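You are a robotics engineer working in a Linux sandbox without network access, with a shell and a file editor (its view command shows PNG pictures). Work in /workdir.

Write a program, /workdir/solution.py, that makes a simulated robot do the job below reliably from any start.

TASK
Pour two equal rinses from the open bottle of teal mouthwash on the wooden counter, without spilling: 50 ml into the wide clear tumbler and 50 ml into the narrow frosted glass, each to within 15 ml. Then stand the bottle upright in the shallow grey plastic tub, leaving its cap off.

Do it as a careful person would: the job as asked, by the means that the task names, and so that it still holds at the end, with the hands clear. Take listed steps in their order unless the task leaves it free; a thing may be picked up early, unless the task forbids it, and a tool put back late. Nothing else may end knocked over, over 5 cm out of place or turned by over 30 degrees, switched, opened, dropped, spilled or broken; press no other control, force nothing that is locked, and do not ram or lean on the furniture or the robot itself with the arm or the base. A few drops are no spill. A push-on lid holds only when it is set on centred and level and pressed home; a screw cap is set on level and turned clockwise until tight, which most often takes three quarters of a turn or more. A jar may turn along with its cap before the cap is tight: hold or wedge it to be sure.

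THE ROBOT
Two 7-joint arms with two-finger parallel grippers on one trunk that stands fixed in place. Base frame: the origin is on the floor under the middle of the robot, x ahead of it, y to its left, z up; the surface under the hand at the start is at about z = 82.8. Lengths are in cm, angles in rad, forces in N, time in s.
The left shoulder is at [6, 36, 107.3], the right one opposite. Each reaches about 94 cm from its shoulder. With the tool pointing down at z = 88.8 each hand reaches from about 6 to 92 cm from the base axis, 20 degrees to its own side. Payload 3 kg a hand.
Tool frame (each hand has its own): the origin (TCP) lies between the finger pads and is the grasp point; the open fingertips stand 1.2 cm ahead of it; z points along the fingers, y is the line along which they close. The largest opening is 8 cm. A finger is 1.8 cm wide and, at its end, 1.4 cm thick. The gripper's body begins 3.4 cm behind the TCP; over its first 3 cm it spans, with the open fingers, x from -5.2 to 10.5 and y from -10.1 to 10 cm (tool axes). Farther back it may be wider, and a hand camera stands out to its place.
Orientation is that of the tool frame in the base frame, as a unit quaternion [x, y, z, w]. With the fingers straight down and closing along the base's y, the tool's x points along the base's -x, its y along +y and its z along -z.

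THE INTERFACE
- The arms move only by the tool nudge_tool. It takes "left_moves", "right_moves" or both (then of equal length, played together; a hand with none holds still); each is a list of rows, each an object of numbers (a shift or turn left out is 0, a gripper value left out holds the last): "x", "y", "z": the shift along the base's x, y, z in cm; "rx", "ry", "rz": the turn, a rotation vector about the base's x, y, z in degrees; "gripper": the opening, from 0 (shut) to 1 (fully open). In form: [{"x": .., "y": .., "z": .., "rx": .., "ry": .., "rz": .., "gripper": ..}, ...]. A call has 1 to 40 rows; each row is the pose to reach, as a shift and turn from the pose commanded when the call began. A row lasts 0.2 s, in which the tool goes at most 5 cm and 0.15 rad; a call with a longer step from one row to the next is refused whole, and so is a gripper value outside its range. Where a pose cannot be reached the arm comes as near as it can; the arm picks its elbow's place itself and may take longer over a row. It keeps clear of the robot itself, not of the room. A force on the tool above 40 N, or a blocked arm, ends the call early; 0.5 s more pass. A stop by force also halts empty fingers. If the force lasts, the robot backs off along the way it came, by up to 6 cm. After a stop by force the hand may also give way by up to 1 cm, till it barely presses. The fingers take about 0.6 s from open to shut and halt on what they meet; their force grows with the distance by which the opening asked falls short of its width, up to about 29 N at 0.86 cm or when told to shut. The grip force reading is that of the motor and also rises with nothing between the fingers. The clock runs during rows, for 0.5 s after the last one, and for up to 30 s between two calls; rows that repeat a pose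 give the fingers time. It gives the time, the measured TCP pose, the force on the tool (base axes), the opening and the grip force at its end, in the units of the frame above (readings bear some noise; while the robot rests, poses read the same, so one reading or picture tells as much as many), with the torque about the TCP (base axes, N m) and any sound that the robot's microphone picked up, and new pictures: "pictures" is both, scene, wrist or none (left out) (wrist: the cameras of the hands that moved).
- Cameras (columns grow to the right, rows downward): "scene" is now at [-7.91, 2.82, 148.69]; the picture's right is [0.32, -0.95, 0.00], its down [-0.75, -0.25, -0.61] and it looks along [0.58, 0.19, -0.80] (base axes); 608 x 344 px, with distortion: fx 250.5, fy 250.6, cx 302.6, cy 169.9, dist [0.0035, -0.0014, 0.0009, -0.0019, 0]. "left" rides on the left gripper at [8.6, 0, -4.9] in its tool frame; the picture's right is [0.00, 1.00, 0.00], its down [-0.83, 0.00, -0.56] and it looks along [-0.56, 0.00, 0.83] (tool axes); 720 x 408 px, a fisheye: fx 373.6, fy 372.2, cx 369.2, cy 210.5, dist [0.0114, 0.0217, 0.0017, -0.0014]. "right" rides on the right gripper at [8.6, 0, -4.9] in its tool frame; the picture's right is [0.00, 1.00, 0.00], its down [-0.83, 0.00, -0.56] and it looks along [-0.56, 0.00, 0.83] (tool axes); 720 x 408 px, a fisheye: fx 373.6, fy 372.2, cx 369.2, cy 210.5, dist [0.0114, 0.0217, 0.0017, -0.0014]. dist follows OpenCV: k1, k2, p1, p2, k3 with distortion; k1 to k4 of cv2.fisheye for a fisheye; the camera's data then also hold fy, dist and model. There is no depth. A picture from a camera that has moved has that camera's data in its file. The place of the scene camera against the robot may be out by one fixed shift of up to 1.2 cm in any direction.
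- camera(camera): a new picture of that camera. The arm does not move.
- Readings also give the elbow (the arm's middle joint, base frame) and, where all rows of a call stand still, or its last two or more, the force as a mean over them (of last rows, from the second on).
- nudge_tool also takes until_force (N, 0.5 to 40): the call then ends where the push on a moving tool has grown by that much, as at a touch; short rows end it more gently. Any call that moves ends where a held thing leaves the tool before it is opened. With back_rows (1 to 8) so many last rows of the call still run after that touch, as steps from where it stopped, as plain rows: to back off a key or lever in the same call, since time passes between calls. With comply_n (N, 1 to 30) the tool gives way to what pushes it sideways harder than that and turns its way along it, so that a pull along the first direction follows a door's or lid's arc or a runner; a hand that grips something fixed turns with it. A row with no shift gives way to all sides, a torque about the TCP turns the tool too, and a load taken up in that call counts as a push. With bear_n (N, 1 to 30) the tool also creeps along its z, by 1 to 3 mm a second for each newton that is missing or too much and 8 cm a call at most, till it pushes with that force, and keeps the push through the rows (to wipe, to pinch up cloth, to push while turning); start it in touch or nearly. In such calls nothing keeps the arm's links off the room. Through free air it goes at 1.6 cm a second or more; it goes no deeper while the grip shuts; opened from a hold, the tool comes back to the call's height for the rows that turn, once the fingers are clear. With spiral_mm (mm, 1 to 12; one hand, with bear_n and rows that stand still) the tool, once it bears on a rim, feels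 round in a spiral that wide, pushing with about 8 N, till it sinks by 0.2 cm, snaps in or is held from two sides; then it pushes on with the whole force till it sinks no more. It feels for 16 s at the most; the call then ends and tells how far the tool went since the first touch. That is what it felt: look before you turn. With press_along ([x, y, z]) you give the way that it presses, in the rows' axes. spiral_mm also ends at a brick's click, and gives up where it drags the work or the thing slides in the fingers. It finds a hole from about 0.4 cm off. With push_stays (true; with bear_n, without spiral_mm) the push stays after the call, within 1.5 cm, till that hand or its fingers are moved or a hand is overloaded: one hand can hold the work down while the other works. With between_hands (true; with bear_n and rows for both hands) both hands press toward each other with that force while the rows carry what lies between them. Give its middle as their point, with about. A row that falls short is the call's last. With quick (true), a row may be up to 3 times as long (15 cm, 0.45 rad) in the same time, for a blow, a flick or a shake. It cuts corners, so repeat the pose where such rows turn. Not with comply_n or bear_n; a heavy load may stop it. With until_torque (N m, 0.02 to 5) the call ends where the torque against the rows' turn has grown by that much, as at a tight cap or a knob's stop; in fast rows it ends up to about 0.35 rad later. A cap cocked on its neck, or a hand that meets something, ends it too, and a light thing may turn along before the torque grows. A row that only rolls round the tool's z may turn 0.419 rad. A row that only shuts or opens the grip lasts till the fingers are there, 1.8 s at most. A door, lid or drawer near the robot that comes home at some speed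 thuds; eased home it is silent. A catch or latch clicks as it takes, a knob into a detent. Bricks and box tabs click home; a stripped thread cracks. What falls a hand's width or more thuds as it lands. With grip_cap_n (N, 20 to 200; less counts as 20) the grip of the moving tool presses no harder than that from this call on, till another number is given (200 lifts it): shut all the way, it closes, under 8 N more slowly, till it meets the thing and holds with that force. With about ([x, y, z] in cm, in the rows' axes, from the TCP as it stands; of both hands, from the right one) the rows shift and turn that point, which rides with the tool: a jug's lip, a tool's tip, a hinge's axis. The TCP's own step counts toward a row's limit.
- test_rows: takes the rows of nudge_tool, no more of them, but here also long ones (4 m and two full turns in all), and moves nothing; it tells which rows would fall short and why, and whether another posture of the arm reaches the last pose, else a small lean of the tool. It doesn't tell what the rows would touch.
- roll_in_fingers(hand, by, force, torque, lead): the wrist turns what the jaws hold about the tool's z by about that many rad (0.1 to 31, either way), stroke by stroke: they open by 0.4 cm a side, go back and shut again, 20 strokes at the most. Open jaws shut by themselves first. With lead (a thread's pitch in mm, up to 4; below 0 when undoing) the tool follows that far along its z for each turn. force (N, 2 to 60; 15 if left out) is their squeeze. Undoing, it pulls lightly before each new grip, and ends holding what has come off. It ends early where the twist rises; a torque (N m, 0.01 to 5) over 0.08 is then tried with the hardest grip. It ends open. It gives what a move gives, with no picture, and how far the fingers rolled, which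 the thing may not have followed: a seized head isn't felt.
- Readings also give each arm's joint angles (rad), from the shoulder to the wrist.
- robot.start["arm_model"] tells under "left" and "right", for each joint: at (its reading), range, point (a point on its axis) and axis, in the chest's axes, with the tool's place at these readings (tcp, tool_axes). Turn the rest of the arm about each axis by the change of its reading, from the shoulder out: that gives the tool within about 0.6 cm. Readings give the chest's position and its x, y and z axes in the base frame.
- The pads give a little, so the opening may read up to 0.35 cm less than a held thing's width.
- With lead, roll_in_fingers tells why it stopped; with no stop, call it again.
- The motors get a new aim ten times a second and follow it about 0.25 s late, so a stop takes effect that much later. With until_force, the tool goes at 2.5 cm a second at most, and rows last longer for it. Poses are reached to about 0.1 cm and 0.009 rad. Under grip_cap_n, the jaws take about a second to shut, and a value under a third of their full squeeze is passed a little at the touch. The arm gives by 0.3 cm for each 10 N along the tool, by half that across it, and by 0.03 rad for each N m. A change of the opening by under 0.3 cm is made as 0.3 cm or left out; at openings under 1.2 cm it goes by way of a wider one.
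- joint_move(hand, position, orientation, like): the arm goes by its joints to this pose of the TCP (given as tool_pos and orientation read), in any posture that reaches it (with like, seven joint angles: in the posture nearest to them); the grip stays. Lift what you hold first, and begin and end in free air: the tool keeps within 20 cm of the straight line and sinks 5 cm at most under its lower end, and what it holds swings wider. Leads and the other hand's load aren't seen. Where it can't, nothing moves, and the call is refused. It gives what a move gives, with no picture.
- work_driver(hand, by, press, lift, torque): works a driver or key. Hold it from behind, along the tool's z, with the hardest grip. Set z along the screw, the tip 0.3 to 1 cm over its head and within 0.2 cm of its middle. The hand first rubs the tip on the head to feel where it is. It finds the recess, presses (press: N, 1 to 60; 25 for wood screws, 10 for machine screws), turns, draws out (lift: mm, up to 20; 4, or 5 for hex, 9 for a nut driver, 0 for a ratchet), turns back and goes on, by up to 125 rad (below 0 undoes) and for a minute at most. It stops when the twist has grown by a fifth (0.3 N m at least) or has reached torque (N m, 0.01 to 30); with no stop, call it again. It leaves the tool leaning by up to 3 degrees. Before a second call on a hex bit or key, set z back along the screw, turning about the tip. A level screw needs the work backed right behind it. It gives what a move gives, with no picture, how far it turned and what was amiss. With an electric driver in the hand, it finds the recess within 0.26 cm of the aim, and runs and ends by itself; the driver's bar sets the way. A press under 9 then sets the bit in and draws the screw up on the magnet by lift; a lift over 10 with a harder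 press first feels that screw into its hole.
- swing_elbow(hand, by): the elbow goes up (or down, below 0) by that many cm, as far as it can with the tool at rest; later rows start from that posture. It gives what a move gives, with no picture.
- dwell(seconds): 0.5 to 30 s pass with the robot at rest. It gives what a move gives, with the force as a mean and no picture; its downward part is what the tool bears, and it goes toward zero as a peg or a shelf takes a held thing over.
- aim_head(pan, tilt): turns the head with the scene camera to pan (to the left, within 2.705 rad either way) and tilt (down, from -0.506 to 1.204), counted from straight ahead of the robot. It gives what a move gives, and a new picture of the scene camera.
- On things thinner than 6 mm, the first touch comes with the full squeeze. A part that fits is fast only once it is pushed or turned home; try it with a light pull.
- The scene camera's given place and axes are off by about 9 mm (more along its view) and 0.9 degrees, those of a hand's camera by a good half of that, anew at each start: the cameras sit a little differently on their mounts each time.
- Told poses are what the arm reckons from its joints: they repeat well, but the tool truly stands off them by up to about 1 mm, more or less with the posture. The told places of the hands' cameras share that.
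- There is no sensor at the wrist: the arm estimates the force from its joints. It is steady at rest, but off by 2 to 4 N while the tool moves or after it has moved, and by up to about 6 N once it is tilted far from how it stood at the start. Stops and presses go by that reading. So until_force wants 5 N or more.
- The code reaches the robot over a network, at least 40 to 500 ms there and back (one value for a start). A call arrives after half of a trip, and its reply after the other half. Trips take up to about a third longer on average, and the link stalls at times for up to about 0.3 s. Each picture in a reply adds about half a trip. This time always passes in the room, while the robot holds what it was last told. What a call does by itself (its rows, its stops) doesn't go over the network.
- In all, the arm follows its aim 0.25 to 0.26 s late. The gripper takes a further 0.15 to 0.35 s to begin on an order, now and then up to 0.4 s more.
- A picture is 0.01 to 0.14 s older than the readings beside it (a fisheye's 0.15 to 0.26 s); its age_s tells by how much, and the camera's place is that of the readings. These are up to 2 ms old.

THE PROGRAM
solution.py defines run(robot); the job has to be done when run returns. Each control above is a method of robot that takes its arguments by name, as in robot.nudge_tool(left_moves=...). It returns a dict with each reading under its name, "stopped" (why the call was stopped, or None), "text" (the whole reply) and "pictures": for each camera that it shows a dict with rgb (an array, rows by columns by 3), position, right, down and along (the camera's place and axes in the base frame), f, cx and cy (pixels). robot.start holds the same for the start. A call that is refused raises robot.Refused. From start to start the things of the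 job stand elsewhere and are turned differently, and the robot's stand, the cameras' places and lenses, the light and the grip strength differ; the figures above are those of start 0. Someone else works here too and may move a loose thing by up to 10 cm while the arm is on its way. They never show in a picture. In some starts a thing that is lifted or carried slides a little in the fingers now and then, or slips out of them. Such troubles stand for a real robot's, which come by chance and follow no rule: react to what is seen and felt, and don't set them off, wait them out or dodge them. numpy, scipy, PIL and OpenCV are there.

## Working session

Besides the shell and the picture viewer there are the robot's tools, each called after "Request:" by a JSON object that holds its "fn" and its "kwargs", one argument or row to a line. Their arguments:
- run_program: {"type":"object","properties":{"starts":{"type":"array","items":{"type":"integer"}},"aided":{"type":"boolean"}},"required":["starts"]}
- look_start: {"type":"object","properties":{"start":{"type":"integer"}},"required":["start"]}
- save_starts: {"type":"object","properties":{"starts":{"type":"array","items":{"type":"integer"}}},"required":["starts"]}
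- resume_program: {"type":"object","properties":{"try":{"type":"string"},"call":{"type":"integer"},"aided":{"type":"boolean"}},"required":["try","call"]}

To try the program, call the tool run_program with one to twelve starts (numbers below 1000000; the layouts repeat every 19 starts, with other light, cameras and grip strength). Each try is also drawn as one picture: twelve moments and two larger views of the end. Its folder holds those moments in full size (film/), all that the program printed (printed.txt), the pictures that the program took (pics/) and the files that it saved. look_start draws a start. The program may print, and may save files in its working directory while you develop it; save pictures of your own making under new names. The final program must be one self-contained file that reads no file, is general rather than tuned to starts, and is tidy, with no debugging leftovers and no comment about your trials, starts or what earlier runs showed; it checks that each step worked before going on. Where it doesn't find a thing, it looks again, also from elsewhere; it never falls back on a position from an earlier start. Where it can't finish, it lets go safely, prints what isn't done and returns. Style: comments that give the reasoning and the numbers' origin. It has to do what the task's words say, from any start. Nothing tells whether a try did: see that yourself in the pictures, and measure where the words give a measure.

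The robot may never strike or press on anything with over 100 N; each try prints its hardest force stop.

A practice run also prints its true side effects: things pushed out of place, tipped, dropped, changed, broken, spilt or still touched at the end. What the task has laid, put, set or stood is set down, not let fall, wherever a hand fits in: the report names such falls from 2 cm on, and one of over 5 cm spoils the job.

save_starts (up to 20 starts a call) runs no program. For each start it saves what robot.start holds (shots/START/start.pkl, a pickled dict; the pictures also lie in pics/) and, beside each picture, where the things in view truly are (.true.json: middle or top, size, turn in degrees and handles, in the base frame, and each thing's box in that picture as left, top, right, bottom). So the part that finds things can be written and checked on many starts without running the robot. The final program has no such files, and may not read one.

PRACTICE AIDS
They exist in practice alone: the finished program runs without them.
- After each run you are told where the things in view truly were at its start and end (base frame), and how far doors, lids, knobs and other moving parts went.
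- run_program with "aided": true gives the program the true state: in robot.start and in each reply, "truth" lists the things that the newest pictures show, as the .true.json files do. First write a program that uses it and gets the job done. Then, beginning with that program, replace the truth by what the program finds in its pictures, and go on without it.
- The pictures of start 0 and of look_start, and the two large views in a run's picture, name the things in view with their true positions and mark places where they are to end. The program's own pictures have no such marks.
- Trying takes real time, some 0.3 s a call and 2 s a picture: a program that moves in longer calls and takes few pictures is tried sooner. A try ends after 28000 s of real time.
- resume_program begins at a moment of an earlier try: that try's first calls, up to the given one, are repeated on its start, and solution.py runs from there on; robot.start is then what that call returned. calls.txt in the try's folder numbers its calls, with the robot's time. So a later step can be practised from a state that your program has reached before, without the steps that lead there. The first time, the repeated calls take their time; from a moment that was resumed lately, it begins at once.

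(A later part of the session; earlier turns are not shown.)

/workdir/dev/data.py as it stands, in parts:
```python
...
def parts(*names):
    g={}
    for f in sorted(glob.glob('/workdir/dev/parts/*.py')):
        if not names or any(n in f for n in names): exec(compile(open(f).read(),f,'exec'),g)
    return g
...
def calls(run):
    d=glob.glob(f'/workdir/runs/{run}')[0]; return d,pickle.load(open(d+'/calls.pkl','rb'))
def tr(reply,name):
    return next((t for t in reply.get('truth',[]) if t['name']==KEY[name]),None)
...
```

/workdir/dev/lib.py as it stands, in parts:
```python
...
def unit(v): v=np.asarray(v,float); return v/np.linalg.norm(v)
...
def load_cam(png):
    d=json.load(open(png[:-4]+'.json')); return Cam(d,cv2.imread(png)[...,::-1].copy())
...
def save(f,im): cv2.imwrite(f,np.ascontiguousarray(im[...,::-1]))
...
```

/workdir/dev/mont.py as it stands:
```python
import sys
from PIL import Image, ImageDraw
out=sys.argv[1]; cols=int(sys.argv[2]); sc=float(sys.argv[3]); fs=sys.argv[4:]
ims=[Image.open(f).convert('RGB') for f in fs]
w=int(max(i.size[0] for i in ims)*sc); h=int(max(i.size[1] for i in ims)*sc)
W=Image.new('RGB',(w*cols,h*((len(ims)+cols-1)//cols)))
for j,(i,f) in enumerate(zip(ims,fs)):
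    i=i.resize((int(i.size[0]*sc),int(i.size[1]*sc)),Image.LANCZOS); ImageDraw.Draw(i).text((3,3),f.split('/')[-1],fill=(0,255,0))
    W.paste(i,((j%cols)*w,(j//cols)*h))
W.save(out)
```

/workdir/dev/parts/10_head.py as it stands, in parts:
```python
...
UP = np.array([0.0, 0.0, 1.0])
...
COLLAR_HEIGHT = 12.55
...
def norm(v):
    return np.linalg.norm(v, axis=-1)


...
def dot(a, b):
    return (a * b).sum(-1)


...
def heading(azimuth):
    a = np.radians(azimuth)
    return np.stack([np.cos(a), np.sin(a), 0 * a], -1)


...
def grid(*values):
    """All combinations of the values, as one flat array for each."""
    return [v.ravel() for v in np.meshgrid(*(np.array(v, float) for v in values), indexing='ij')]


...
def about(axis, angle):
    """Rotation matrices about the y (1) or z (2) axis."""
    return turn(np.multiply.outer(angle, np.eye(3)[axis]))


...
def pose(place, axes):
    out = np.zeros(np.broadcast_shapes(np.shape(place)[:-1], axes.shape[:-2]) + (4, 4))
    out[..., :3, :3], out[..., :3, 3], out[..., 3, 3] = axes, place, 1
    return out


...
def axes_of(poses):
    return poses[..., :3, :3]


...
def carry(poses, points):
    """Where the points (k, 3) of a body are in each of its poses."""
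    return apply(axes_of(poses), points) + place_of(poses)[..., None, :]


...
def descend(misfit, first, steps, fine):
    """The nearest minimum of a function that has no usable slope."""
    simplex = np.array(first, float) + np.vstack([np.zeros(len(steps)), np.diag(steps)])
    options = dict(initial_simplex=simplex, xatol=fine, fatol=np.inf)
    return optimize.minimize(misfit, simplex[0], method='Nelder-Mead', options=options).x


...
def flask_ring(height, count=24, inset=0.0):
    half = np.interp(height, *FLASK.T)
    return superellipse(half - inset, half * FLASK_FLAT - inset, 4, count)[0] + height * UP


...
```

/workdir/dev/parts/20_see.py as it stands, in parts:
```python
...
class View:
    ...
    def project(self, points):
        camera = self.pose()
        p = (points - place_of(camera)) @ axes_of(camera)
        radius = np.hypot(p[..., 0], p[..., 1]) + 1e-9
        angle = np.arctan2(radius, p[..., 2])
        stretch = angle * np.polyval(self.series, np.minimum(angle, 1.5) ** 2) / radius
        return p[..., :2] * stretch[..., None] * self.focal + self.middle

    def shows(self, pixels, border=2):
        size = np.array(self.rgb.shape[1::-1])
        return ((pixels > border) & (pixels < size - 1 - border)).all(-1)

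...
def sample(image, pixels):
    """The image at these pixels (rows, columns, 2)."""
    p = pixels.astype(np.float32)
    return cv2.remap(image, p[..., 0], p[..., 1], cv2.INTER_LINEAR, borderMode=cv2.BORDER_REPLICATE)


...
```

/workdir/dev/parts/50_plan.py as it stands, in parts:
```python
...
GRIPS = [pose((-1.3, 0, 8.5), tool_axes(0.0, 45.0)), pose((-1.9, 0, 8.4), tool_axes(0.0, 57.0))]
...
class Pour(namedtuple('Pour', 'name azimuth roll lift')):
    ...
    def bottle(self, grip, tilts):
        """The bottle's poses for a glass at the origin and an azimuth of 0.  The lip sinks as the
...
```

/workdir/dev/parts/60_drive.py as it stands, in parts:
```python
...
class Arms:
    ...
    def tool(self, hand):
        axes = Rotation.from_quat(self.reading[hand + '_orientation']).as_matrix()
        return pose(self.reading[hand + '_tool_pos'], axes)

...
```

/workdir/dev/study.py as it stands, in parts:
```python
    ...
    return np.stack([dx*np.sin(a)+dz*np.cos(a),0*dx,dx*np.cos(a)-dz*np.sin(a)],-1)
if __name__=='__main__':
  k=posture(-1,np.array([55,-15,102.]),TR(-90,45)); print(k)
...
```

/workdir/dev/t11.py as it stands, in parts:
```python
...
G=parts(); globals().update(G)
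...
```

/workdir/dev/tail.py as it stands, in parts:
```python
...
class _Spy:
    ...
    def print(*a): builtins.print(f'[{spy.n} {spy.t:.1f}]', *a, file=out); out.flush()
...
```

```bash
cd /workdir; cat dev/t11.py; cat dev/lib.py; ls runs | tail -40; nproc
```

```text
from data import *
G=parts(); globals().update(G)
for n in RINSES:
    t=np.arange(30,100,5.); b=Pour(n,0.,0,0).bottle(GRIPS[1],t); print(n,(carry(b,lip_of(0)[None])[:,0,2]-SOLIDS[n][3]).round(1))
for run in sys.argv[1:]:
    d,L=calls(run)
    for i,(n,k,kw,r,st,who) in enumerate(L[:-1]):
        if k=='camera' and who in('track','grasp') and tr(r,'bottle'):
            t=tr(r,'bottle'); h=kw['camera']; tool=st['tools'][h]; hold=L[i+1][4]['hold']
            if n<30: print(t)
            if not hold: continue
            B=tool@np.linalg.inv(hold['grip']); mid=carry(B,7.3*UP[None])[0]
            print(n,who,'err(tool)',((mid-t['centre'])@axes_of(tool)).round(2),'true mid',((t['centre']-place_of(tool))@axes_of(tool)).round(2),'tilt est %.1f true %s'%(np.degrees(np.arccos(B[2,2])),t['tilt']),'slid %.2f'%hold['slid'])
import numpy as np, cv2, pickle, json, glob
from scipy.spatial.transform import Rotation as Rot
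def unit(v): v=np.asarray(v,float); return v/np.linalg.norm(v)
def rotm(v): return Rot.from_rotvec(np.asarray(v,float)).as_matrix()
def rotv(R): return Rot.from_matrix(R).as_rotvec()
def tool_R(az,pitch,cam_up=True):
    """tool z at azimuth az, pitch below the horizontal (deg); cam_up: tool x is the upper side"""
    a,p=np.radians([az,pitch])
    z=np.array([np.cos(a)*np.cos(p),np.sin(a)*np.cos(p),-np.sin(p)])
    x=np.array([np.cos(a)*np.sin(p),np.sin(a)*np.sin(p),np.cos(p)])
    if not cam_up: x=-x
    return np.c_[x,np.cross(z,x),z]
class Kin:
    def __init__(s,start,hand):
        m=start['arm_model'][hand]; c=np.array(start['chest position'])
        s.at=np.array(m['at']); s.rng=np.array(m['range']); s.pt=np.array(m['point'])+c
        s.ax=np.array([unit(a) for a in m['axis']]); s.tcp=np.array(m['tcp'])+c
        u,_,vt=np.linalg.svd(np.array(m['tool_axes']).T); s.R0=u@vt
    def fk(s,q):
        R=np.eye(3); t=np.zeros(3); P=[];A=[]
        for i in range(7):
            P.append(R@s.pt[i]+t); A.append(R@s.ax[i])
            Ri=cv2.Rodrigues(s.ax[i]*(q[i]-s.at[i]))[0]
            t=t+R@(s.pt[i]-Ri@s.pt[i]); R=R@Ri
        return R@s.tcp+t,R@s.R0,np.array(P),np.array(A)
    def ik(s,p,R,q0,n=60,margin=0.05):
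        q=np.array(q0,float)
        for _ in range(n):
            t,Rt,P,A=s.fk(q)
            e=np.r_[(p-t)/30,cv2.Rodrigues(R@Rt.T)[0].ravel()]
            if np.linalg.norm(e)<1e-3: return q,True
            J=np.r_[np.cross(A,t-P).T/30,A.T]
            dq=J.T@np.linalg.solve(J@J.T+0.003*np.eye(6),e)
            dq*=min(1,0.4/np.abs(dq).max())
            q=np.clip(q+dq,s.rng[:,0]+margin,s.rng[:,1]-margin)
        return q,False
class Cam:
    def __init__(s,d,rgb=None):
        s.d=d; s.rgb=d.get('rgb') if rgb is None else rgb
        s.p=np.array(d['position'],float); s.R=np.c_[d['right'],d['down'],d['along']]
        s.f=np.array([d['f'],d['fy']]); s.c=np.array([d['cx'],d['cy']]); s.k=np.array(d['dist'],float); s.fish=d['model']=='fisheye'
    def proj(s,P):
        P=np.asarray(P,float); X=(P-s.p)@s.R
        if s.fish:
            r=np.hypot(X[...,0],X[...,1])+1e-9; th=np.arctan2(r,X[...,2]); t2=th*th
            d=th*(1+t2*(s.k[0]+t2*(s.k[1]+t2*(s.k[2]+t2*s.k[3]))))
            return X[...,:2]*(d/r)[...,None]*s.f+s.c
        x=X[...,0]/X[...,2];y=X[...,1]/X[...,2];r2=x*x+y*y;k=s.k
        g=1+r2*(k[0]+r2*(k[1]+r2*k[4]))
        return np.stack([x*g+2*k[2]*x*y+k[3]*(r2+2*x*x),y*g+k[2]*(r2+2*y*y)+2*k[3]*x*y],-1)*s.f+s.c
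    def ray(s,uv):
        m=(np.asarray(uv,float)-s.c)/s.f
        if s.fish:
            d=np.hypot(m[...,0],m[...,1])+1e-9; th=d.copy()
            for _ in range(8):
                t2=th*th; th=d/(1+t2*(s.k[0]+t2*(s.k[1]+t2*(s.k[2]+t2*s.k[3]))))
            v=np.concatenate([m*(np.sin(th)/d)[...,None],np.cos(th)[...,None]],-1)
        else:
            v=np.concatenate([m,np.ones(m.shape[:-1]+(1,))],-1); v/=np.linalg.norm(v,axis=-1,keepdims=True)
        return v@s.R.T
    def at_z(s,uv,z):
        r=s.ray(uv); return s.p+r*((z-s.p[2])/r[...,2])[...,None]
def load_cam(png):
    d=json.load(open(png[:-4]+'.json')); return Cam(d,cv2.imread(png)[...,::-1].copy())
def truth(s):
    th={}
    for f in glob.glob(f'/workdir/shots/{s}/pics/*.true.json'):
        for t in json.load(open(f))['things']: th[t['name']]=t
    return th
def start(s): return pickle.load(open(f'/workdir/shots/{s}/start.pkl','rb'))
class Bot:
    def __init__(s,robot):
        s.r=robot; s.last=robot.start; s.cmd={}
        for h in('left','right'): s.sync(h)
    def meas(s,h): return np.array(s.last[h+'_tool_pos']),Rot.from_quat(s.last[h+'_orientation']).as_matrix()
    def q(s,h): return np.array(s.last[h+'_joint angles'])
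    def sync(s,h): s.cmd[h]=s.meas(h)
    def path(s,h,poses,grip=None,pictures=None,**kw):
        for i in range(0,len(poses),40):
            p0,R0=s.cmd[h]; rows=[]
            for p,R in poses[i:i+40]:
                row=dict(zip(('x','y','z','rx','ry','rz'),map(float,np.r_[p-p0,np.degrees(rotv(R@R0.T))])))
                if grip is not None: row['gripper']=grip
                rows.append(row)
            k=dict(kw)
            if pictures and i+40>=len(poses): k['pictures']=pictures
            s.last=s.r.nudge_tool(**{h+'_moves':rows},**k)
            s.cmd[h]=poses[i:i+40][-1]
            if s.last['stopped']:
                print('STOPPED',s.last['stopped']); s.sync(h); break
        p,R=s.meas(h); e=np.linalg.norm(p-s.cmd[h][0]); a=np.linalg.norm(rotv(R@s.cmd[h][1].T))
        if e>0.5 or a>0.03: print('short',e,a,s.q(h))
        return s.last
    def go(s,h,p=None,R=None,step=3,turn=0.12,hold=0,**kw):
        p0,R0=s.cmd[h]; p=p0 if p is None else np.array(p,float); R=R0 if R is None else R
        v=rotv(R@R0.T); n=int(max(1,np.ceil(max(np.linalg.norm(p-p0)/step,np.linalg.norm(v)/turn))))
        return s.path(h,[(p0+(p-p0)*t,rotm(v*t)@R0) for t in np.arange(1,n+1)/n]+[(p,R)]*hold,**kw)
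    def pic(s,c):
        s.shot=s.r.camera(camera=c); return Cam(s.shot['pictures'][c])
def ortho(cam,o,u,v,ur,vr,ppc=40,grid=True):
    """picture of the plane through o spanned by u (right) and v (up)"""
    U,V=np.meshgrid(np.arange(ur[0],ur[1],1/ppc),np.arange(vr[1],vr[0],-1/ppc))
    uv=cam.proj(np.asarray(o)+U[...,None]*np.asarray(u,float)+V[...,None]*np.asarray(v,float)).astype(np.float32)
    im=cv2.remap(cam.rgb,uv[...,0],uv[...,1],cv2.INTER_CUBIC)
    if grid:
        for a in range(int(np.ceil(ur[0])),int(ur[1])+1):
            for b in range(int(np.ceil(vr[0])),int(vr[1])+1):
                cv2.circle(im,(int((a-ur[0])*ppc),int((vr[1]-b)*ppc)),1,(255,0,0) if a and b%5 else (0,255,0),-1)
            cv2.putText(im,str(a),(int((a-ur[0])*ppc),12),0,0.35,(255,255,0))
        for b in range(int(np.ceil(vr[0])),int(vr[1])+1): cv2.putText(im,str(b),(0,int((vr[1]-b)*ppc)),0,0.35,(255,255,0))
    return im
def save(f,im): cv2.imwrite(f,np.ascontiguousarray(im[...,::-1]))
def look_R(cam_pos,target):
    """tool pose (camera under the hand) that puts the hand camera at cam_pos, aimed at target"""
    d=np.asarray(target,float)-cam_pos; az=np.degrees(np.arctan2(d[1],d[0])); el=np.degrees(np.arctan2(-d[2],np.hypot(d[0],d[1])))
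    R=tool_R(az,el+34,False); return np.asarray(cam_pos)-R@[8.6,0,-4.9],R
def turn_path(p0,az0,pi0,p1,az1,pi1,up=True,step=3,turn=6.):
    n=int(max(1,np.ceil(max(np.linalg.norm(np.subtract(p1,p0))/step,np.hypot(az1-az0,pi1-pi0)/turn))))
    return [(np.array(p0)+np.subtract(p1,p0)*t,tool_R(az0+(az1-az0)*t,pi0+(pi1-pi0)*t,up)) for t in np.arange(1,n+1)/n]
002_start0
003_start5
004_start5
005_start2
006_start14
006_start3
007_start19
007_start20
007_start21
007_start22
007_start23
007_start24
007_start25
007_start26
007_start27
007_start28
008_start21
008_start23
009_start3
009_start8
2
```

```bash
cd /workdir; cat runs/009_start8/log.txt | head -80; ls runs/009_start8 runs/009_start8/pics | head -100
```

```text
[23 54.5] pre-grasp right 1 ['tumbler', 'glass', 'tub'] [ 0.04 -0.04  0.  ] 0.98
[26 58.6] gripped 4.1 [-0.09 -0.05 -0.16] 0.49
[28 61.0] advance tumbler ['tumbler', 'glass', 'tub'] slid 0.32 t 61.0
[33 70.4] confirm tumbler [-0.26 -0.29  0.  ] 0.52
[36 73.2] confirm tumbler [-0.26 -0.13  0.  ] 0.53
[39 75.6] tumbler tilt 75.8 t 75.6 0.0
[41 77.2] tumbler tilt 75.8 t 77.2 9.9
[43 78.7] tumbler tilt 75.8 t 78.7 18.0
[45 80.2] tumbler tilt 75.8 t 80.2 21.7
[47 81.7] tumbler tilt 75.8 t 81.7 21.8
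[49 83.2] tumbler tilt 75.8 t 83.2 22.0
[53 86.3] tumbler tilt 79.8 t 86.3 28.3
[55 87.8] tumbler tilt 79.8 t 87.8 37.7
[57 89.3] tumbler tilt 79.8 t 89.3 43.0
[59 90.8] tumbler tilt 79.8 t 90.8 47.4
[61 92.3] tumbler tilt 79.8 t 92.3 49.2
[63 93.9] tumbler tilt 79.8 t 93.9 51.1
[66 97.8] tumbler: 35 ml
[67 97.8] advance tumbler ['tumbler', 'glass', 'tub'] slid 0.38 t 97.8
[74 110.4] confirm tumbler [ 0.26 -0.19  0.  ] 0.46
[77 114.0] confirm tumbler [ 0.61 -1.18  0.  ] 0.51
[78 116.2] The tumbler is not where it was; looking again.
Traceback (most recent call last):
  File "solution.py", line 1235, in work
    self.advance()
    ~~~~~~~~~~~~^^
  File "solution.py", line 1225, in advance
    elif not (self.put_in_tub() if step == 'tub' else self.pour(step)):
                                                      ~~~~~~~~~^^^^^^
  File "solution.py", line 1165, in pour
    self.fill(way)
    ~~~~~~~~~^^^^^
  File "solution.py", line 1177, in fill
    self.confirm(name, arms.look(watcher))
    ~~~~~~~~~~~~^^^^^^^^^^^^^^^^^^^^^^^^^^
  File "solution.py", line 1000, in confirm
    raise Moved(name)
<run_path>.Moved: tumbler

During handling of the above exception, another exception occurred:

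Traceback (most recent call last):
  File "solution.py", line 1278, in run
    try: _run(spy)
         ~~~~^^^^^
  File "solution.py", line 1248, in run
    job.work()
    ~~~~~~~~^^
  File "solution.py", line 1238, in work
    self.find_again(str(moved))
    ~~~~~~~~~~~~~~~^^^^^^^^^^^^
  File "solution.py", line 992, in find_again
    raise Unfinished(f'the {name} no longer stands where it was, and was not found near there')
<run_path>.Unfinished: the tumbler no longer stands where it was, and was not found near there
runs/009_start8:
calls.pkl
calls.txt
film
film.png
log.txt
pics
printed.txt
solution.py

runs/009_start8/pics:
000_left.json
000_left.png
000_right.json
000_right.png
000_scene.json
000_scene.png
004_right.json
004_right.png
006_right.json
006_right.png
008_right.json
008_right.png
011_right.json
011_right.png
015_left.json
015_left.png
018_left.json
018_left.png
020_left.json
020_left.png
022_left.json
022_left.png
030_right.json
030_right.png
033_right.json
033_right.png
036_right.json
036_right.png
042_left.json
042_left.png
043_right.json
043_right.png
045_left.json
045_left.png
046_right.json
046_right.png
049_left.json
049_left.png
051_left.json
051_left.png
053_left.json
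053_left.png
055_left.json
055_left.png
058_left.json
058_left.png
060_left.json
060_left.png
062_right.json
062_right.png
064_left.json
064_left.png
067_left.json
067_left.png
069_left.json
069_left.png
071_left.json
071_left.png
073_left.json
073_left.png
076_left.json
076_left.png
079_left.json
079_left.png
080_right.json
080_right.png
089_left.json
089_left.png
090_right.json
090_right.png
092_left.json
092_left.png
```

```bash
cd /workdir; head -50 runs/009_start8/calls.txt | cut -c1-150; cd dev; python - <<'E'
from data import *
d,L=calls('009_start8')
for n,k,kw,r,st,who in L[:45]: print(n,k,kw,who,r.get('time_s'))
E
```

```text
1 2.9 s nudge_tool
2 6.2 s nudge_tool
3 6.4 s camera
4 8.8 s nudge_tool
5 9.1 s camera
6 11.1 s nudge_tool
7 11.3 s camera
8 13.8 s nudge_tool
9 14.0 s camera
10 17.6 s nudge_tool
11 21.1 s nudge_tool
12 21.3 s camera
13 23.7 s nudge_tool
14 23.9 s camera
15 25.9 s nudge_tool
16 26.1 s camera
17 28.5 s nudge_tool
18 28.7 s camera
19 32.5 s nudge_tool
20 49.4 s nudge_tool
21 49.7 s test_rows
22 54.5 s nudge_tool
23 54.8 s camera
24 56.8 s nudge_tool
25 58.6 s nudge_tool
26 58.8 s camera
27 61.0 s nudge_tool
28 61.3 s camera
29 61.9 s test_rows
30 65.3 s nudge_tool
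31 65.9 s test_rows
32 70.4 s nudge_tool
33 70.6 s camera
34 70.9 s camera
35 73.2 s nudge_tool
36 73.4 s camera
37 73.9 s camera
38 75.6 s nudge_tool
39 75.8 s camera
40 77.2 s dwell
41 77.4 s camera
42 78.7 s dwell
43 78.9 s camera
44 80.2 s dwell
45 80.4 s camera
46 81.7 s dwell
47 81.9 s camera
48 83.2 s dwell
49 83.4 s camera
50 84.7 s dwell
1 nudge_tool {'left_moves': 11} follow 2.9
2 nudge_tool {'right_moves': 13} follow 6.2
3 camera {'camera': 'right'} tour None
4 nudge_tool {'right_moves': 8} follow 8.8
5 camera {'camera': 'right'} tour None
6 nudge_tool {'right_moves': 6} follow 11.1
7 camera {'camera': 'right'} tour None
8 nudge_tool {'right_moves': 8} follow 13.8
9 camera {'camera': 'right'} tour None
10 nudge_tool {'right_moves': 14} follow 17.6
11 nudge_tool {'left_moves': 13} follow 21.1
12 camera {'camera': 'left'} tour None
13 nudge_tool {'left_moves': 8} follow 23.7
14 camera {'camera': 'left'} tour None
15 nudge_tool {'left_moves': 6} follow 25.9
16 camera {'camera': 'left'} tour None
17 nudge_tool {'left_moves': 8} follow 28.5
18 camera {'camera': 'left'} tour None
19 nudge_tool {'left_moves': 15} follow 32.5
20 nudge_tool {'right_moves': 1} set_fingers 49.4
21 test_rows {'right_moves': 29} travel None
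22 nudge_tool {'right_moves': 20} follow 54.5
23 camera {'camera': 'right'} grasp None
24 nudge_tool {'right_moves': 6} follow 56.8
25 nudge_tool {'right_moves': 1} set_fingers 58.6
26 camera {'camera': 'right'} grasp None
27 nudge_tool {'right_moves': 6} follow 61.0
28 camera {'camera': 'right'} track None
29 test_rows {'right_moves': 31} travel None
30 nudge_tool {'right_moves': 13} follow 65.3
31 test_rows {'left_moves': 17} travel None
32 nudge_tool {'left_moves': 18} follow 70.4
33 camera {'camera': 'left'} observe None
34 camera {'camera': 'right'} track None
35 nudge_tool {'right_moves': 7} follow 73.2
36 camera {'camera': 'left'} fill None
37 camera {'camera': 'right'} track None
38 nudge_tool {'right_moves': 4} follow 75.6
39 camera {'camera': 'left'} fill None
40 dwell {'seconds': 0.5} pour 77.2
41 camera {'camera': 'left'} fill None
42 dwell {'seconds': 0.5} pour 78.7
43 camera {'camera': 'left'} fill None
44 dwell {'seconds': 0.5} pour 80.2
45 camera {'camera': 'left'} fill None
```

```bash
cd /workdir; cat >> dev/data.py <<'E'
def pics_of(d,L):
    """call number -> {hand: png}, by the order of the calls that gave pictures"""
    files=sorted(f for f in glob.glob(d+'/pics/*.png') if not f.split('/')[-1].startswith('000'))
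    groups={}
    for f in files: groups.setdefault(f.split('/')[-1][:3],{})[f.split('_')[-1][:-4]]=f
    ns=[n for n,k,kw,r,st,who in L if k=='camera' or kw.get('pictures')]
    return dict(zip(ns,groups.values()))
def view(G,f,mounts):
    from lib import load_cam
    c=load_cam(f); return G['View'](dict(c.d,rgb=c.rgb),mounts[f.split('_')[-1][:-4]])
E
python dev/mont.py /tmp/m.png 3 0.7 runs/009_start8/pics/0{30,33,36,43,46,62,80,90}_right.png; cd dev; python t11.py 009_start8 009_start3 2>&1 | cut -c1-250
```

```text
tumbler [12.  10.   8.8  8.   7.3  6.3  6.   5.3  4.8  4.3  3.5  3.5  3.8  4.3]
glass [10.2  9.   7.8  7.2  6.5  6.   5.2  4.5  3.3  2.8  3.   3.2  3.8  4. ]
{'name': 'mouthwash bottle', 'centre': [77.3, -32.3, 90.1], 'size': [7.6, 4.2, 14.6], 'yaw': -66.0, 'tilt': 0, 'foot_top_z': [82.8, 97.4]}
{'name': 'mouthwash bottle', 'centre': [77.2, -32.3, 90.1], 'size': [7.6, 4.2, 14.6], 'yaw': -66.0, 'tilt': 1, 'foot_top_z': [82.8, 97.4]}
26 grasp err(tool) [ 0.03 -0.    0.11] true mid [0.89 0.   1.8 ] tilt est 0.1 true 1 slid 0.00
{'name': 'mouthwash bottle', 'centre': [77.2, -32.3, 103.1], 'size': [7.6, 4.2, 14.6], 'yaw': -66.0, 'tilt': 1, 'foot_top_z': [95.8, 110.5]}
28 track err(tool) [0.16 0.04 0.34] true mid [ 0.86 -0.04  1.83] tilt est 3.0 true 1 slid 0.32
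34 track err(tool) [ 0.08 -0.04  0.42] true mid [0.94 0.04 1.77] tilt est 29.8 true 33 slid 0.34
37 track err(tool) [0.03 0.02 0.32] true mid [ 0.89 -0.02  1.8 ] tilt est 67.3 true 70 slid 0.28
51 track err(tool) [-0.24  0.02  0.64] true mid [ 0.94 -0.02  1.81] tilt est 75.5 true 78 slid 0.68
67 track err(tool) [-0.63 -0.02 -0.08] true mid [1.12 0.02 1.93] tilt est 35.4 true 30 slid 0.38
75 track err(tool) [-1.69  0.03 -1.54] true mid [ 1.4  -0.03  2.8 ] tilt est 53.5 true 29 slid 0.92
{'name': 'mouthwash bottle', 'centre': [68.5, -15.1, 90.1], 'size': [7.6, 4.2, 14.6], 'yaw': -110.0, 'tilt': 0, 'foot_top_z': [82.8, 97.4]}
{'name': 'mouthwash bottle', 'centre': [68.5, -15.1, 90.1], 'size': [7.6, 4.2, 14.6], 'yaw': -110.0, 'tilt': 0, 'foot_top_z': [82.8, 97.4]}
26 grasp err(tool) [-0.04 -0.   -0.03] true mid [1.08 0.   2.01] tilt est 0.3 true 0 slid 0.00
{'name': 'mouthwash bottle', 'centre': [68.5, -15.1, 103.1], 'size': [7.6, 4.2, 14.6], 'yaw': -110.0, 'tilt': 0, 'foot_top_z': [95.8, 110.4]}
28 track err(tool) [0.23 0.01 0.48] true mid [ 1.02 -0.01  2.  ] tilt est 6.2 true 0 slid 0.62
39 track err(tool) [0.41 0.01 0.87] true mid [ 1.02 -0.01  2.  ] tilt est 10.6 true 0 slid 1.11
42 track err(tool) [0.33 0.02 1.07] true mid [ 1.15 -0.02  1.96] tilt est 1.1 true 11 slid 1.29
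54 grasp err(tool) [0.16 0.01 0.09] true mid [-0.1  -0.01  1.66] tilt est 0.1 true 0 slid 0.00
56 track err(tool) [ 0.35 -0.04  0.74] true mid [-0.1   0.04  1.58] tilt est 6.5 true 0 slid 0.59
62 track err(tool) [ 0.89 -0.    1.49] true mid [-0.22  0.    1.68] tilt est 19.5 true 36 slid 1.51
63 track err(tool) [ 1.79 -0.    2.57] true mid [-0.22  0.    1.68] tilt est 2.3 true 36 slid 2.88
68 track err(tool) [-1.25  0.04  0.56] true mid [-0.18 -0.04  1.68] tilt est 38.5 true 34 slid 1.43
80 grasp err(tool) [0.16 0.01 0.13] true mid [-0.05 -0.01  1.67] tilt est 0.2 true 0 slid 0.00
82 track err(tool) [0.35 0.07 0.87] true mid [-0.03 -0.07  1.6 ] tilt est 7.0 true 1 slid 0.70
88 track err(tool) [0.91 0.03 1.87] true mid [-0.05 -0.03  1.73] tilt est 17.0 true 37 slid 1.95
89 track err(tool) [1.49 0.03 2.46] true mid [-0.05 -0.03  1.73] tilt est 7.5 true 37 slid 2.71
94 track err(tool) [-1.77  0.02 -0.53] true mid [-0.09 -0.02  1.74] tilt est 44.0 true 30 slid 1.61
```

View /tmp/m.png

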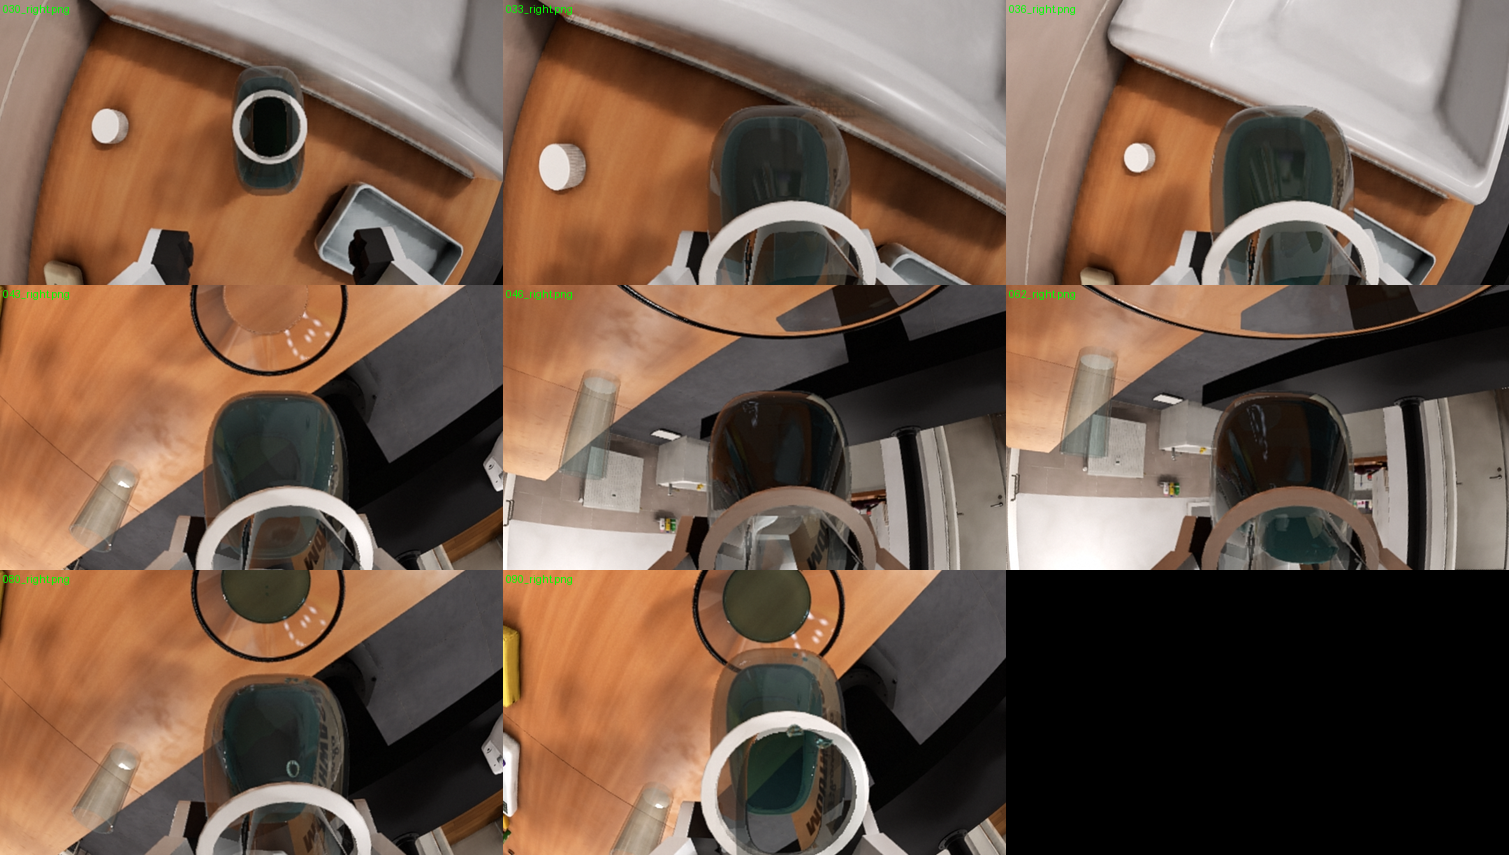

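```bash
cd /workdir; python dev/mont.py /tmp/m.png 4 0.52 $(ls runs/009_start3/pics/*_right.png | tail -n +6 | head -16); ls runs/008_start21 runs/008_start21/pics | head -50; sed -n 1,80p runs/008_start21/solution.py | tail -45
```

```text
runs/008_start21:
calls.txt
film
film.png
log.txt
pics
printed.txt
solution.py

runs/008_start21/pics:
000_left.json
000_left.png
000_right.json
000_right.png
000_scene.json
000_scene.png
005_right.json
005_right.png
013_right.json
013_right.png
029_right.json
029_right.png
import sys, os
sys.path.insert(0,'/workdir/dev')
from lib import *
def run(robot):
    b=Bot(robot); out=open('log.txt','w')
    c={h:(b.cmd[h][0],-180,90) for h in('left','right')}
    def bot(r): return next((t for t in r.get('truth',[]) if t['name']=='mouthwash bottle'),None)
    def go(h,p,az,pi,step=4,tag='',**k):
        b.path(h,turn_path(*c[h],p,az,pi,step=step,turn=8),**k); c[h]=(np.array(p),az,pi)
        t=bot(b.last)
        if tag and t:
            p,R=b.meas(h); print(tag,b.last['time_s'],np.round((t['centre']-p)@R,1),t['tilt'],b.last['right_gripper_width'],np.round(b.q(h)[4:],1),b.last['stopped'] or '',file=out)
    t=bot(robot.start); B=np.array(t['centre'][:2]+[82.8])
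    go('left',[42,42,122],-180,90)
    az,al,gx,gz=(21,58,-1.9,8.4) if B[0]>70 else (70-360,45,-1.7,8)
    if az<-200: c['right']=(c['right'][0],-180,90)
    u=np.array([np.cos(np.radians(az)),np.sin(np.radians(az)),0]); g=B+u*gx+[0,0,gz]; pre=g-tool_R(az,al)[:,2]*9
    if az>0: go('right',pre+[0,0,10],az,80)
    go('right',pre+[0,0,10],az,al); go('right',pre,az,al,tag='pre',pictures='wrist'); go('right',g,az,al,step=1.5,tag='in')
    b.go('right',grip=0)
    for z in (0,3,8,13): go('right',g+[0,0,z],az,al,step=1.5,tag=f'up{z}',pictures='wrist' if z==13 else None)
    for k in range(10):
        go('right',g+[-8*(k%2==0),6*(k%2==0),14],az,al+20*(k%2==0),step=1,tag='carry')
    go('right',g+[0,0,2],az,al,step=1.5,tag='down',pictures='wrist')
```

View /tmp/m.png

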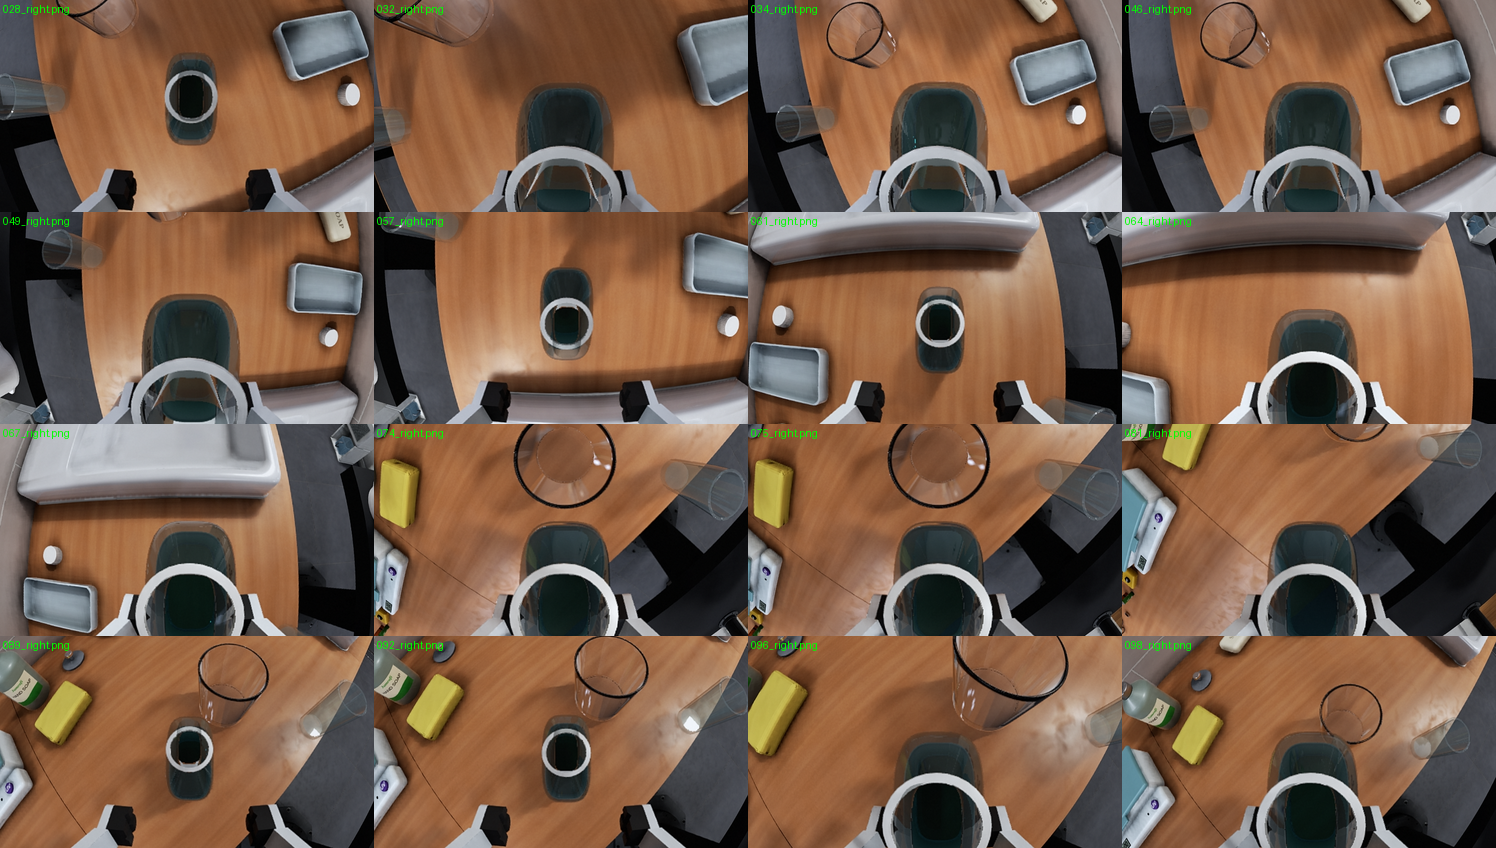

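```bash
cd /workdir/dev; cat > t12.py <<'E'
from data import *
import time
from lib import save
G=parts(); globals().update(G)
def edges(view,blur):
    image=cv2.GaussianBlur(view.tones,(0,0),blur)
    a,b=(cv2.Sobel(image,cv2.CV_32F,dx,1-dx,scale=blur/8) for dx in(1,0))
    aa,bb,ab=dot(a,a),dot(b,b),dot(a,b)
    return np.dstack([aa-bb,2*ab])/((aa+bb+1e-5)**.75)[...,None]
def traced(view,field,px):
    "px (n,k,2) polylines"
    t=unit(np.diff(px,axis=1)); mid=(px[:,1:]+px[:,:-1])/2
    d=np.stack([t[...,1]**2-t[...,0]**2,-2*t[...,0]*t[...,1]],-1)
    return (dot(sample(field.astype(np.float32),mid),d)*view.shows(mid)).mean(1)
RING=[heading(np.linspace(-180,180,61))*r+COLLAR_HEIGHT*UP for r in (1.34,1.66)]
BODY=np.vstack([flask_ring(h,72) for h in (0.3,9.6,10.4)])
def moved(bottle,x):
    x=np.atleast_2d(x); R=about(1,x[:,3]); return bottle@pose(x[:,:3]+COLLAR_HEIGHT*UP-R@(COLLAR_HEIGHT*UP),R)
def ring_score(view,field,B): return sum(traced(view,field,view.project(carry(B,r))) for r in RING)
def outline(view,B):
    h=cv2.convexHull(view.project(carry(B,BODY)).astype(np.float32))[:,0]; h=np.vstack([h,h[:1]])
    s=np.r_[0,norm(np.diff(h,axis=0)).cumsum()]; u=np.linspace(0,s[-1],120)
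    return np.column_stack([np.interp(u,s,c) for c in h.T])
def body_score(view,field,Bs): return traced(view,field,np.array([outline(view,B) for B in Bs]))
def fit(view,bottle,dbg=None):
    rough,fine=edges(view,3.),edges(view,1.2)
    X=np.column_stack(grid(np.arange(-2,2.01,.08),[0],np.arange(-1.6,1.01,.1),[0]))
    x=X[np.argmax(ring_score(view,rough,moved(bottle,X)))]
    for f in(rough,fine):
        x[:3]=descend(lambda v:-ring_score(view,f,moved(bottle,np.r_[v,x[3]]))[0],x[:3],(.04,.04,.08),.005)
        X=x+np.outer(np.arange(-20,20.1,.5),[0,0,0,1]); sc=body_score(view,fine,moved(bottle,X)); x=X[np.argmax(sc)]
    return moved(bottle,x)[0],x,ring_score(view,fine,moved(bottle,x))[0],sc
if __name__=='__main__':
  ims=[]
  for run in sys.argv[1:]:
    d,L=calls(run); P=pics_of(d,L)
    for i,(n,k,kw,r,st,who) in enumerate(L[:-1]):
        if k=='camera' and who in('track','grasp') and tr(r,'bottle'):
            t=tr(r,'bottle'); h=kw['camera']; tool=st['tools'][h]; hold=L[i+1][4]['hold']
            if not hold: continue
            v=view(G,P[n][h],st['mounts']); t0=time.time()
            B,x,s,sc=fit(v,tool@np.linalg.inv(GRIPS[hold['style']])); mid=carry(B,7.3*UP[None])[0]
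            o=np.argsort(-sc); far=np.abs(np.arange(len(sc))-o[0])>4
            print(n,who,x.round(2),'ring %.2f body %.3f second %.3f'%(s,sc.max(),sc[far].max()),'err',((mid-t['centre'])@axes_of(tool)).round(2),'tilt %.1f true %s'%(np.degrees(np.arccos(B[2,2])),t['tilt']),'%.2fs'%(time.time()-t0))
            im=v.rgb.astype(np.uint8).copy()
            for p in np.vstack([v.project(carry(B,r)) for r in RING]+[outline(v,B)]): cv2.circle(im,tuple(int(round(c)) for c in p),1,(255,0,255),-1)
            ims.append(im[90:,190:550])
  ims+= [ims[0]*0]*(-len(ims)%5)
  save('/tmp/m.png',np.vstack([np.hstack(ims[i:i+5]) for i in range(0,len(ims),5)][:4]))
E
python t12.py 009_start8 009_start3
```

```text
26 grasp [ 0.   -0.06  0.33  2.  ] ring 0.60 body 0.107 second 0.104 err [ 0.14  0.05 -0.23] tilt 2.1 true 1 0.12s
28 track [-0.02 -0.05  0.34  3.5 ] ring 0.56 body 0.112 second 0.105 err [ 0.04  0.09 -0.36] tilt 3.6 true 1 0.12s
34 track [ 0.   -0.04  0.41  3.5 ] ring 0.63 body 0.143 second 0.132 err [ 0.02  0.   -0.34] tilt 36.4 true 33 0.10s
37 track [ 1.94  0.04 -1.68 -3.5 ] ring 0.33 body 0.131 second 0.100 err [ 1.09 -0.02  2.8 ] tilt 66.8 true 70 0.10s
51 track [ 0.02 -0.03  0.46  7.  ] ring 0.41 body 0.090 second 0.066 err [-0.19  0.05 -0.61] tilt 85.6 true 78 0.10s
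67 track [-0.11 -0.06  0.47  3.  ] ring 0.55 body 0.111 second 0.101 err [-0.19  0.04 -0.59] tilt 36.5 true 30 0.11s
75 track [ 1.04 -0.04 -0.23 12.5 ] ring 0.89 body 0.147 second 0.145 err [-0.54  0.07 -0.8 ] tilt 40.7 true 29 0.10s
26 grasp [0.14 0.07 0.33 7.5 ] ring 0.69 body 0.122 second 0.110 err [-0.33 -0.08 -0.66] tilt 7.5 true 0 0.11s
28 track [0.11 0.07 0.25 2.5 ] ring 0.73 body 0.154 second 0.150 err [ 0.01 -0.06 -0.32] tilt 2.6 true 0 0.10s
39 track [0.12 0.05 0.25 2.5 ] ring 0.74 body 0.154 second 0.150 err [ 0.02 -0.04 -0.31] tilt 2.6 true 0 0.11s
42 track [0.14 0.06 0.28 6.5 ] ring 0.70 body 0.148 second 0.137 err [-0.36 -0.04 -0.51] tilt 17.0 true 11 0.10s
54 grasp [-0.05  0.03  0.25  4.  ] ring 0.97 body 0.103 second 0.099 err [ 0.07 -0.02 -0.37] tilt 4.1 true 0 0.10s
56 track [ -0.07  -0.     0.23 -15.5 ] ring 0.77 body 0.127 second 0.124 err [ 1.41 -0.03  0.82] tilt 15.4 true 0 0.09s
62 track [-0.11  0.06  0.17  5.5 ] ring 0.96 body 0.135 second 0.113 err [-0.01 -0.07 -0.48] tilt 41.9 true 36 0.10s
63 track [-0.11  0.06  0.18  6.  ] ring 0.96 body 0.132 second 0.115 err [-0.04 -0.07 -0.52] tilt 42.4 true 36 0.10s
68 track [-0.02  0.08  0.2   4.5 ] ring 0.95 body 0.124 second 0.123 err [ 0.1  -0.04 -0.37] tilt 38.3 true 34 0.10s
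80 grasp [0.04 0.08 0.28 4.5 ] ring 1.03 body 0.089 second 0.088 err [ 0.07 -0.07 -0.37] tilt 4.5 true 0 0.10s
82 track [ 0.02  0.09  0.35 10.5 ] ring 1.00 body 0.107 second 0.100 err [-0.26 -0.02 -0.8 ] tilt 10.6 true 1 0.10s
88 track [ 0.1   0.05 -1.76 -5.5 ] ring 0.48 body 0.184 second 0.158 err [-0.69 -0.01  1.69] tilt 31.5 true 37 0.10s
89 track [0.06 0.08 0.18 6.  ] ring 0.98 body 0.134 second 0.112 err [-0.08 -0.05 -0.46] tilt 43.0 true 37 0.10s
94 track [0.07 0.09 0.27 5.  ] ring 0.98 body 0.132 second 0.121 err [ 0.09 -0.07 -0.45] tilt 34.6 true 30 0.10s
```

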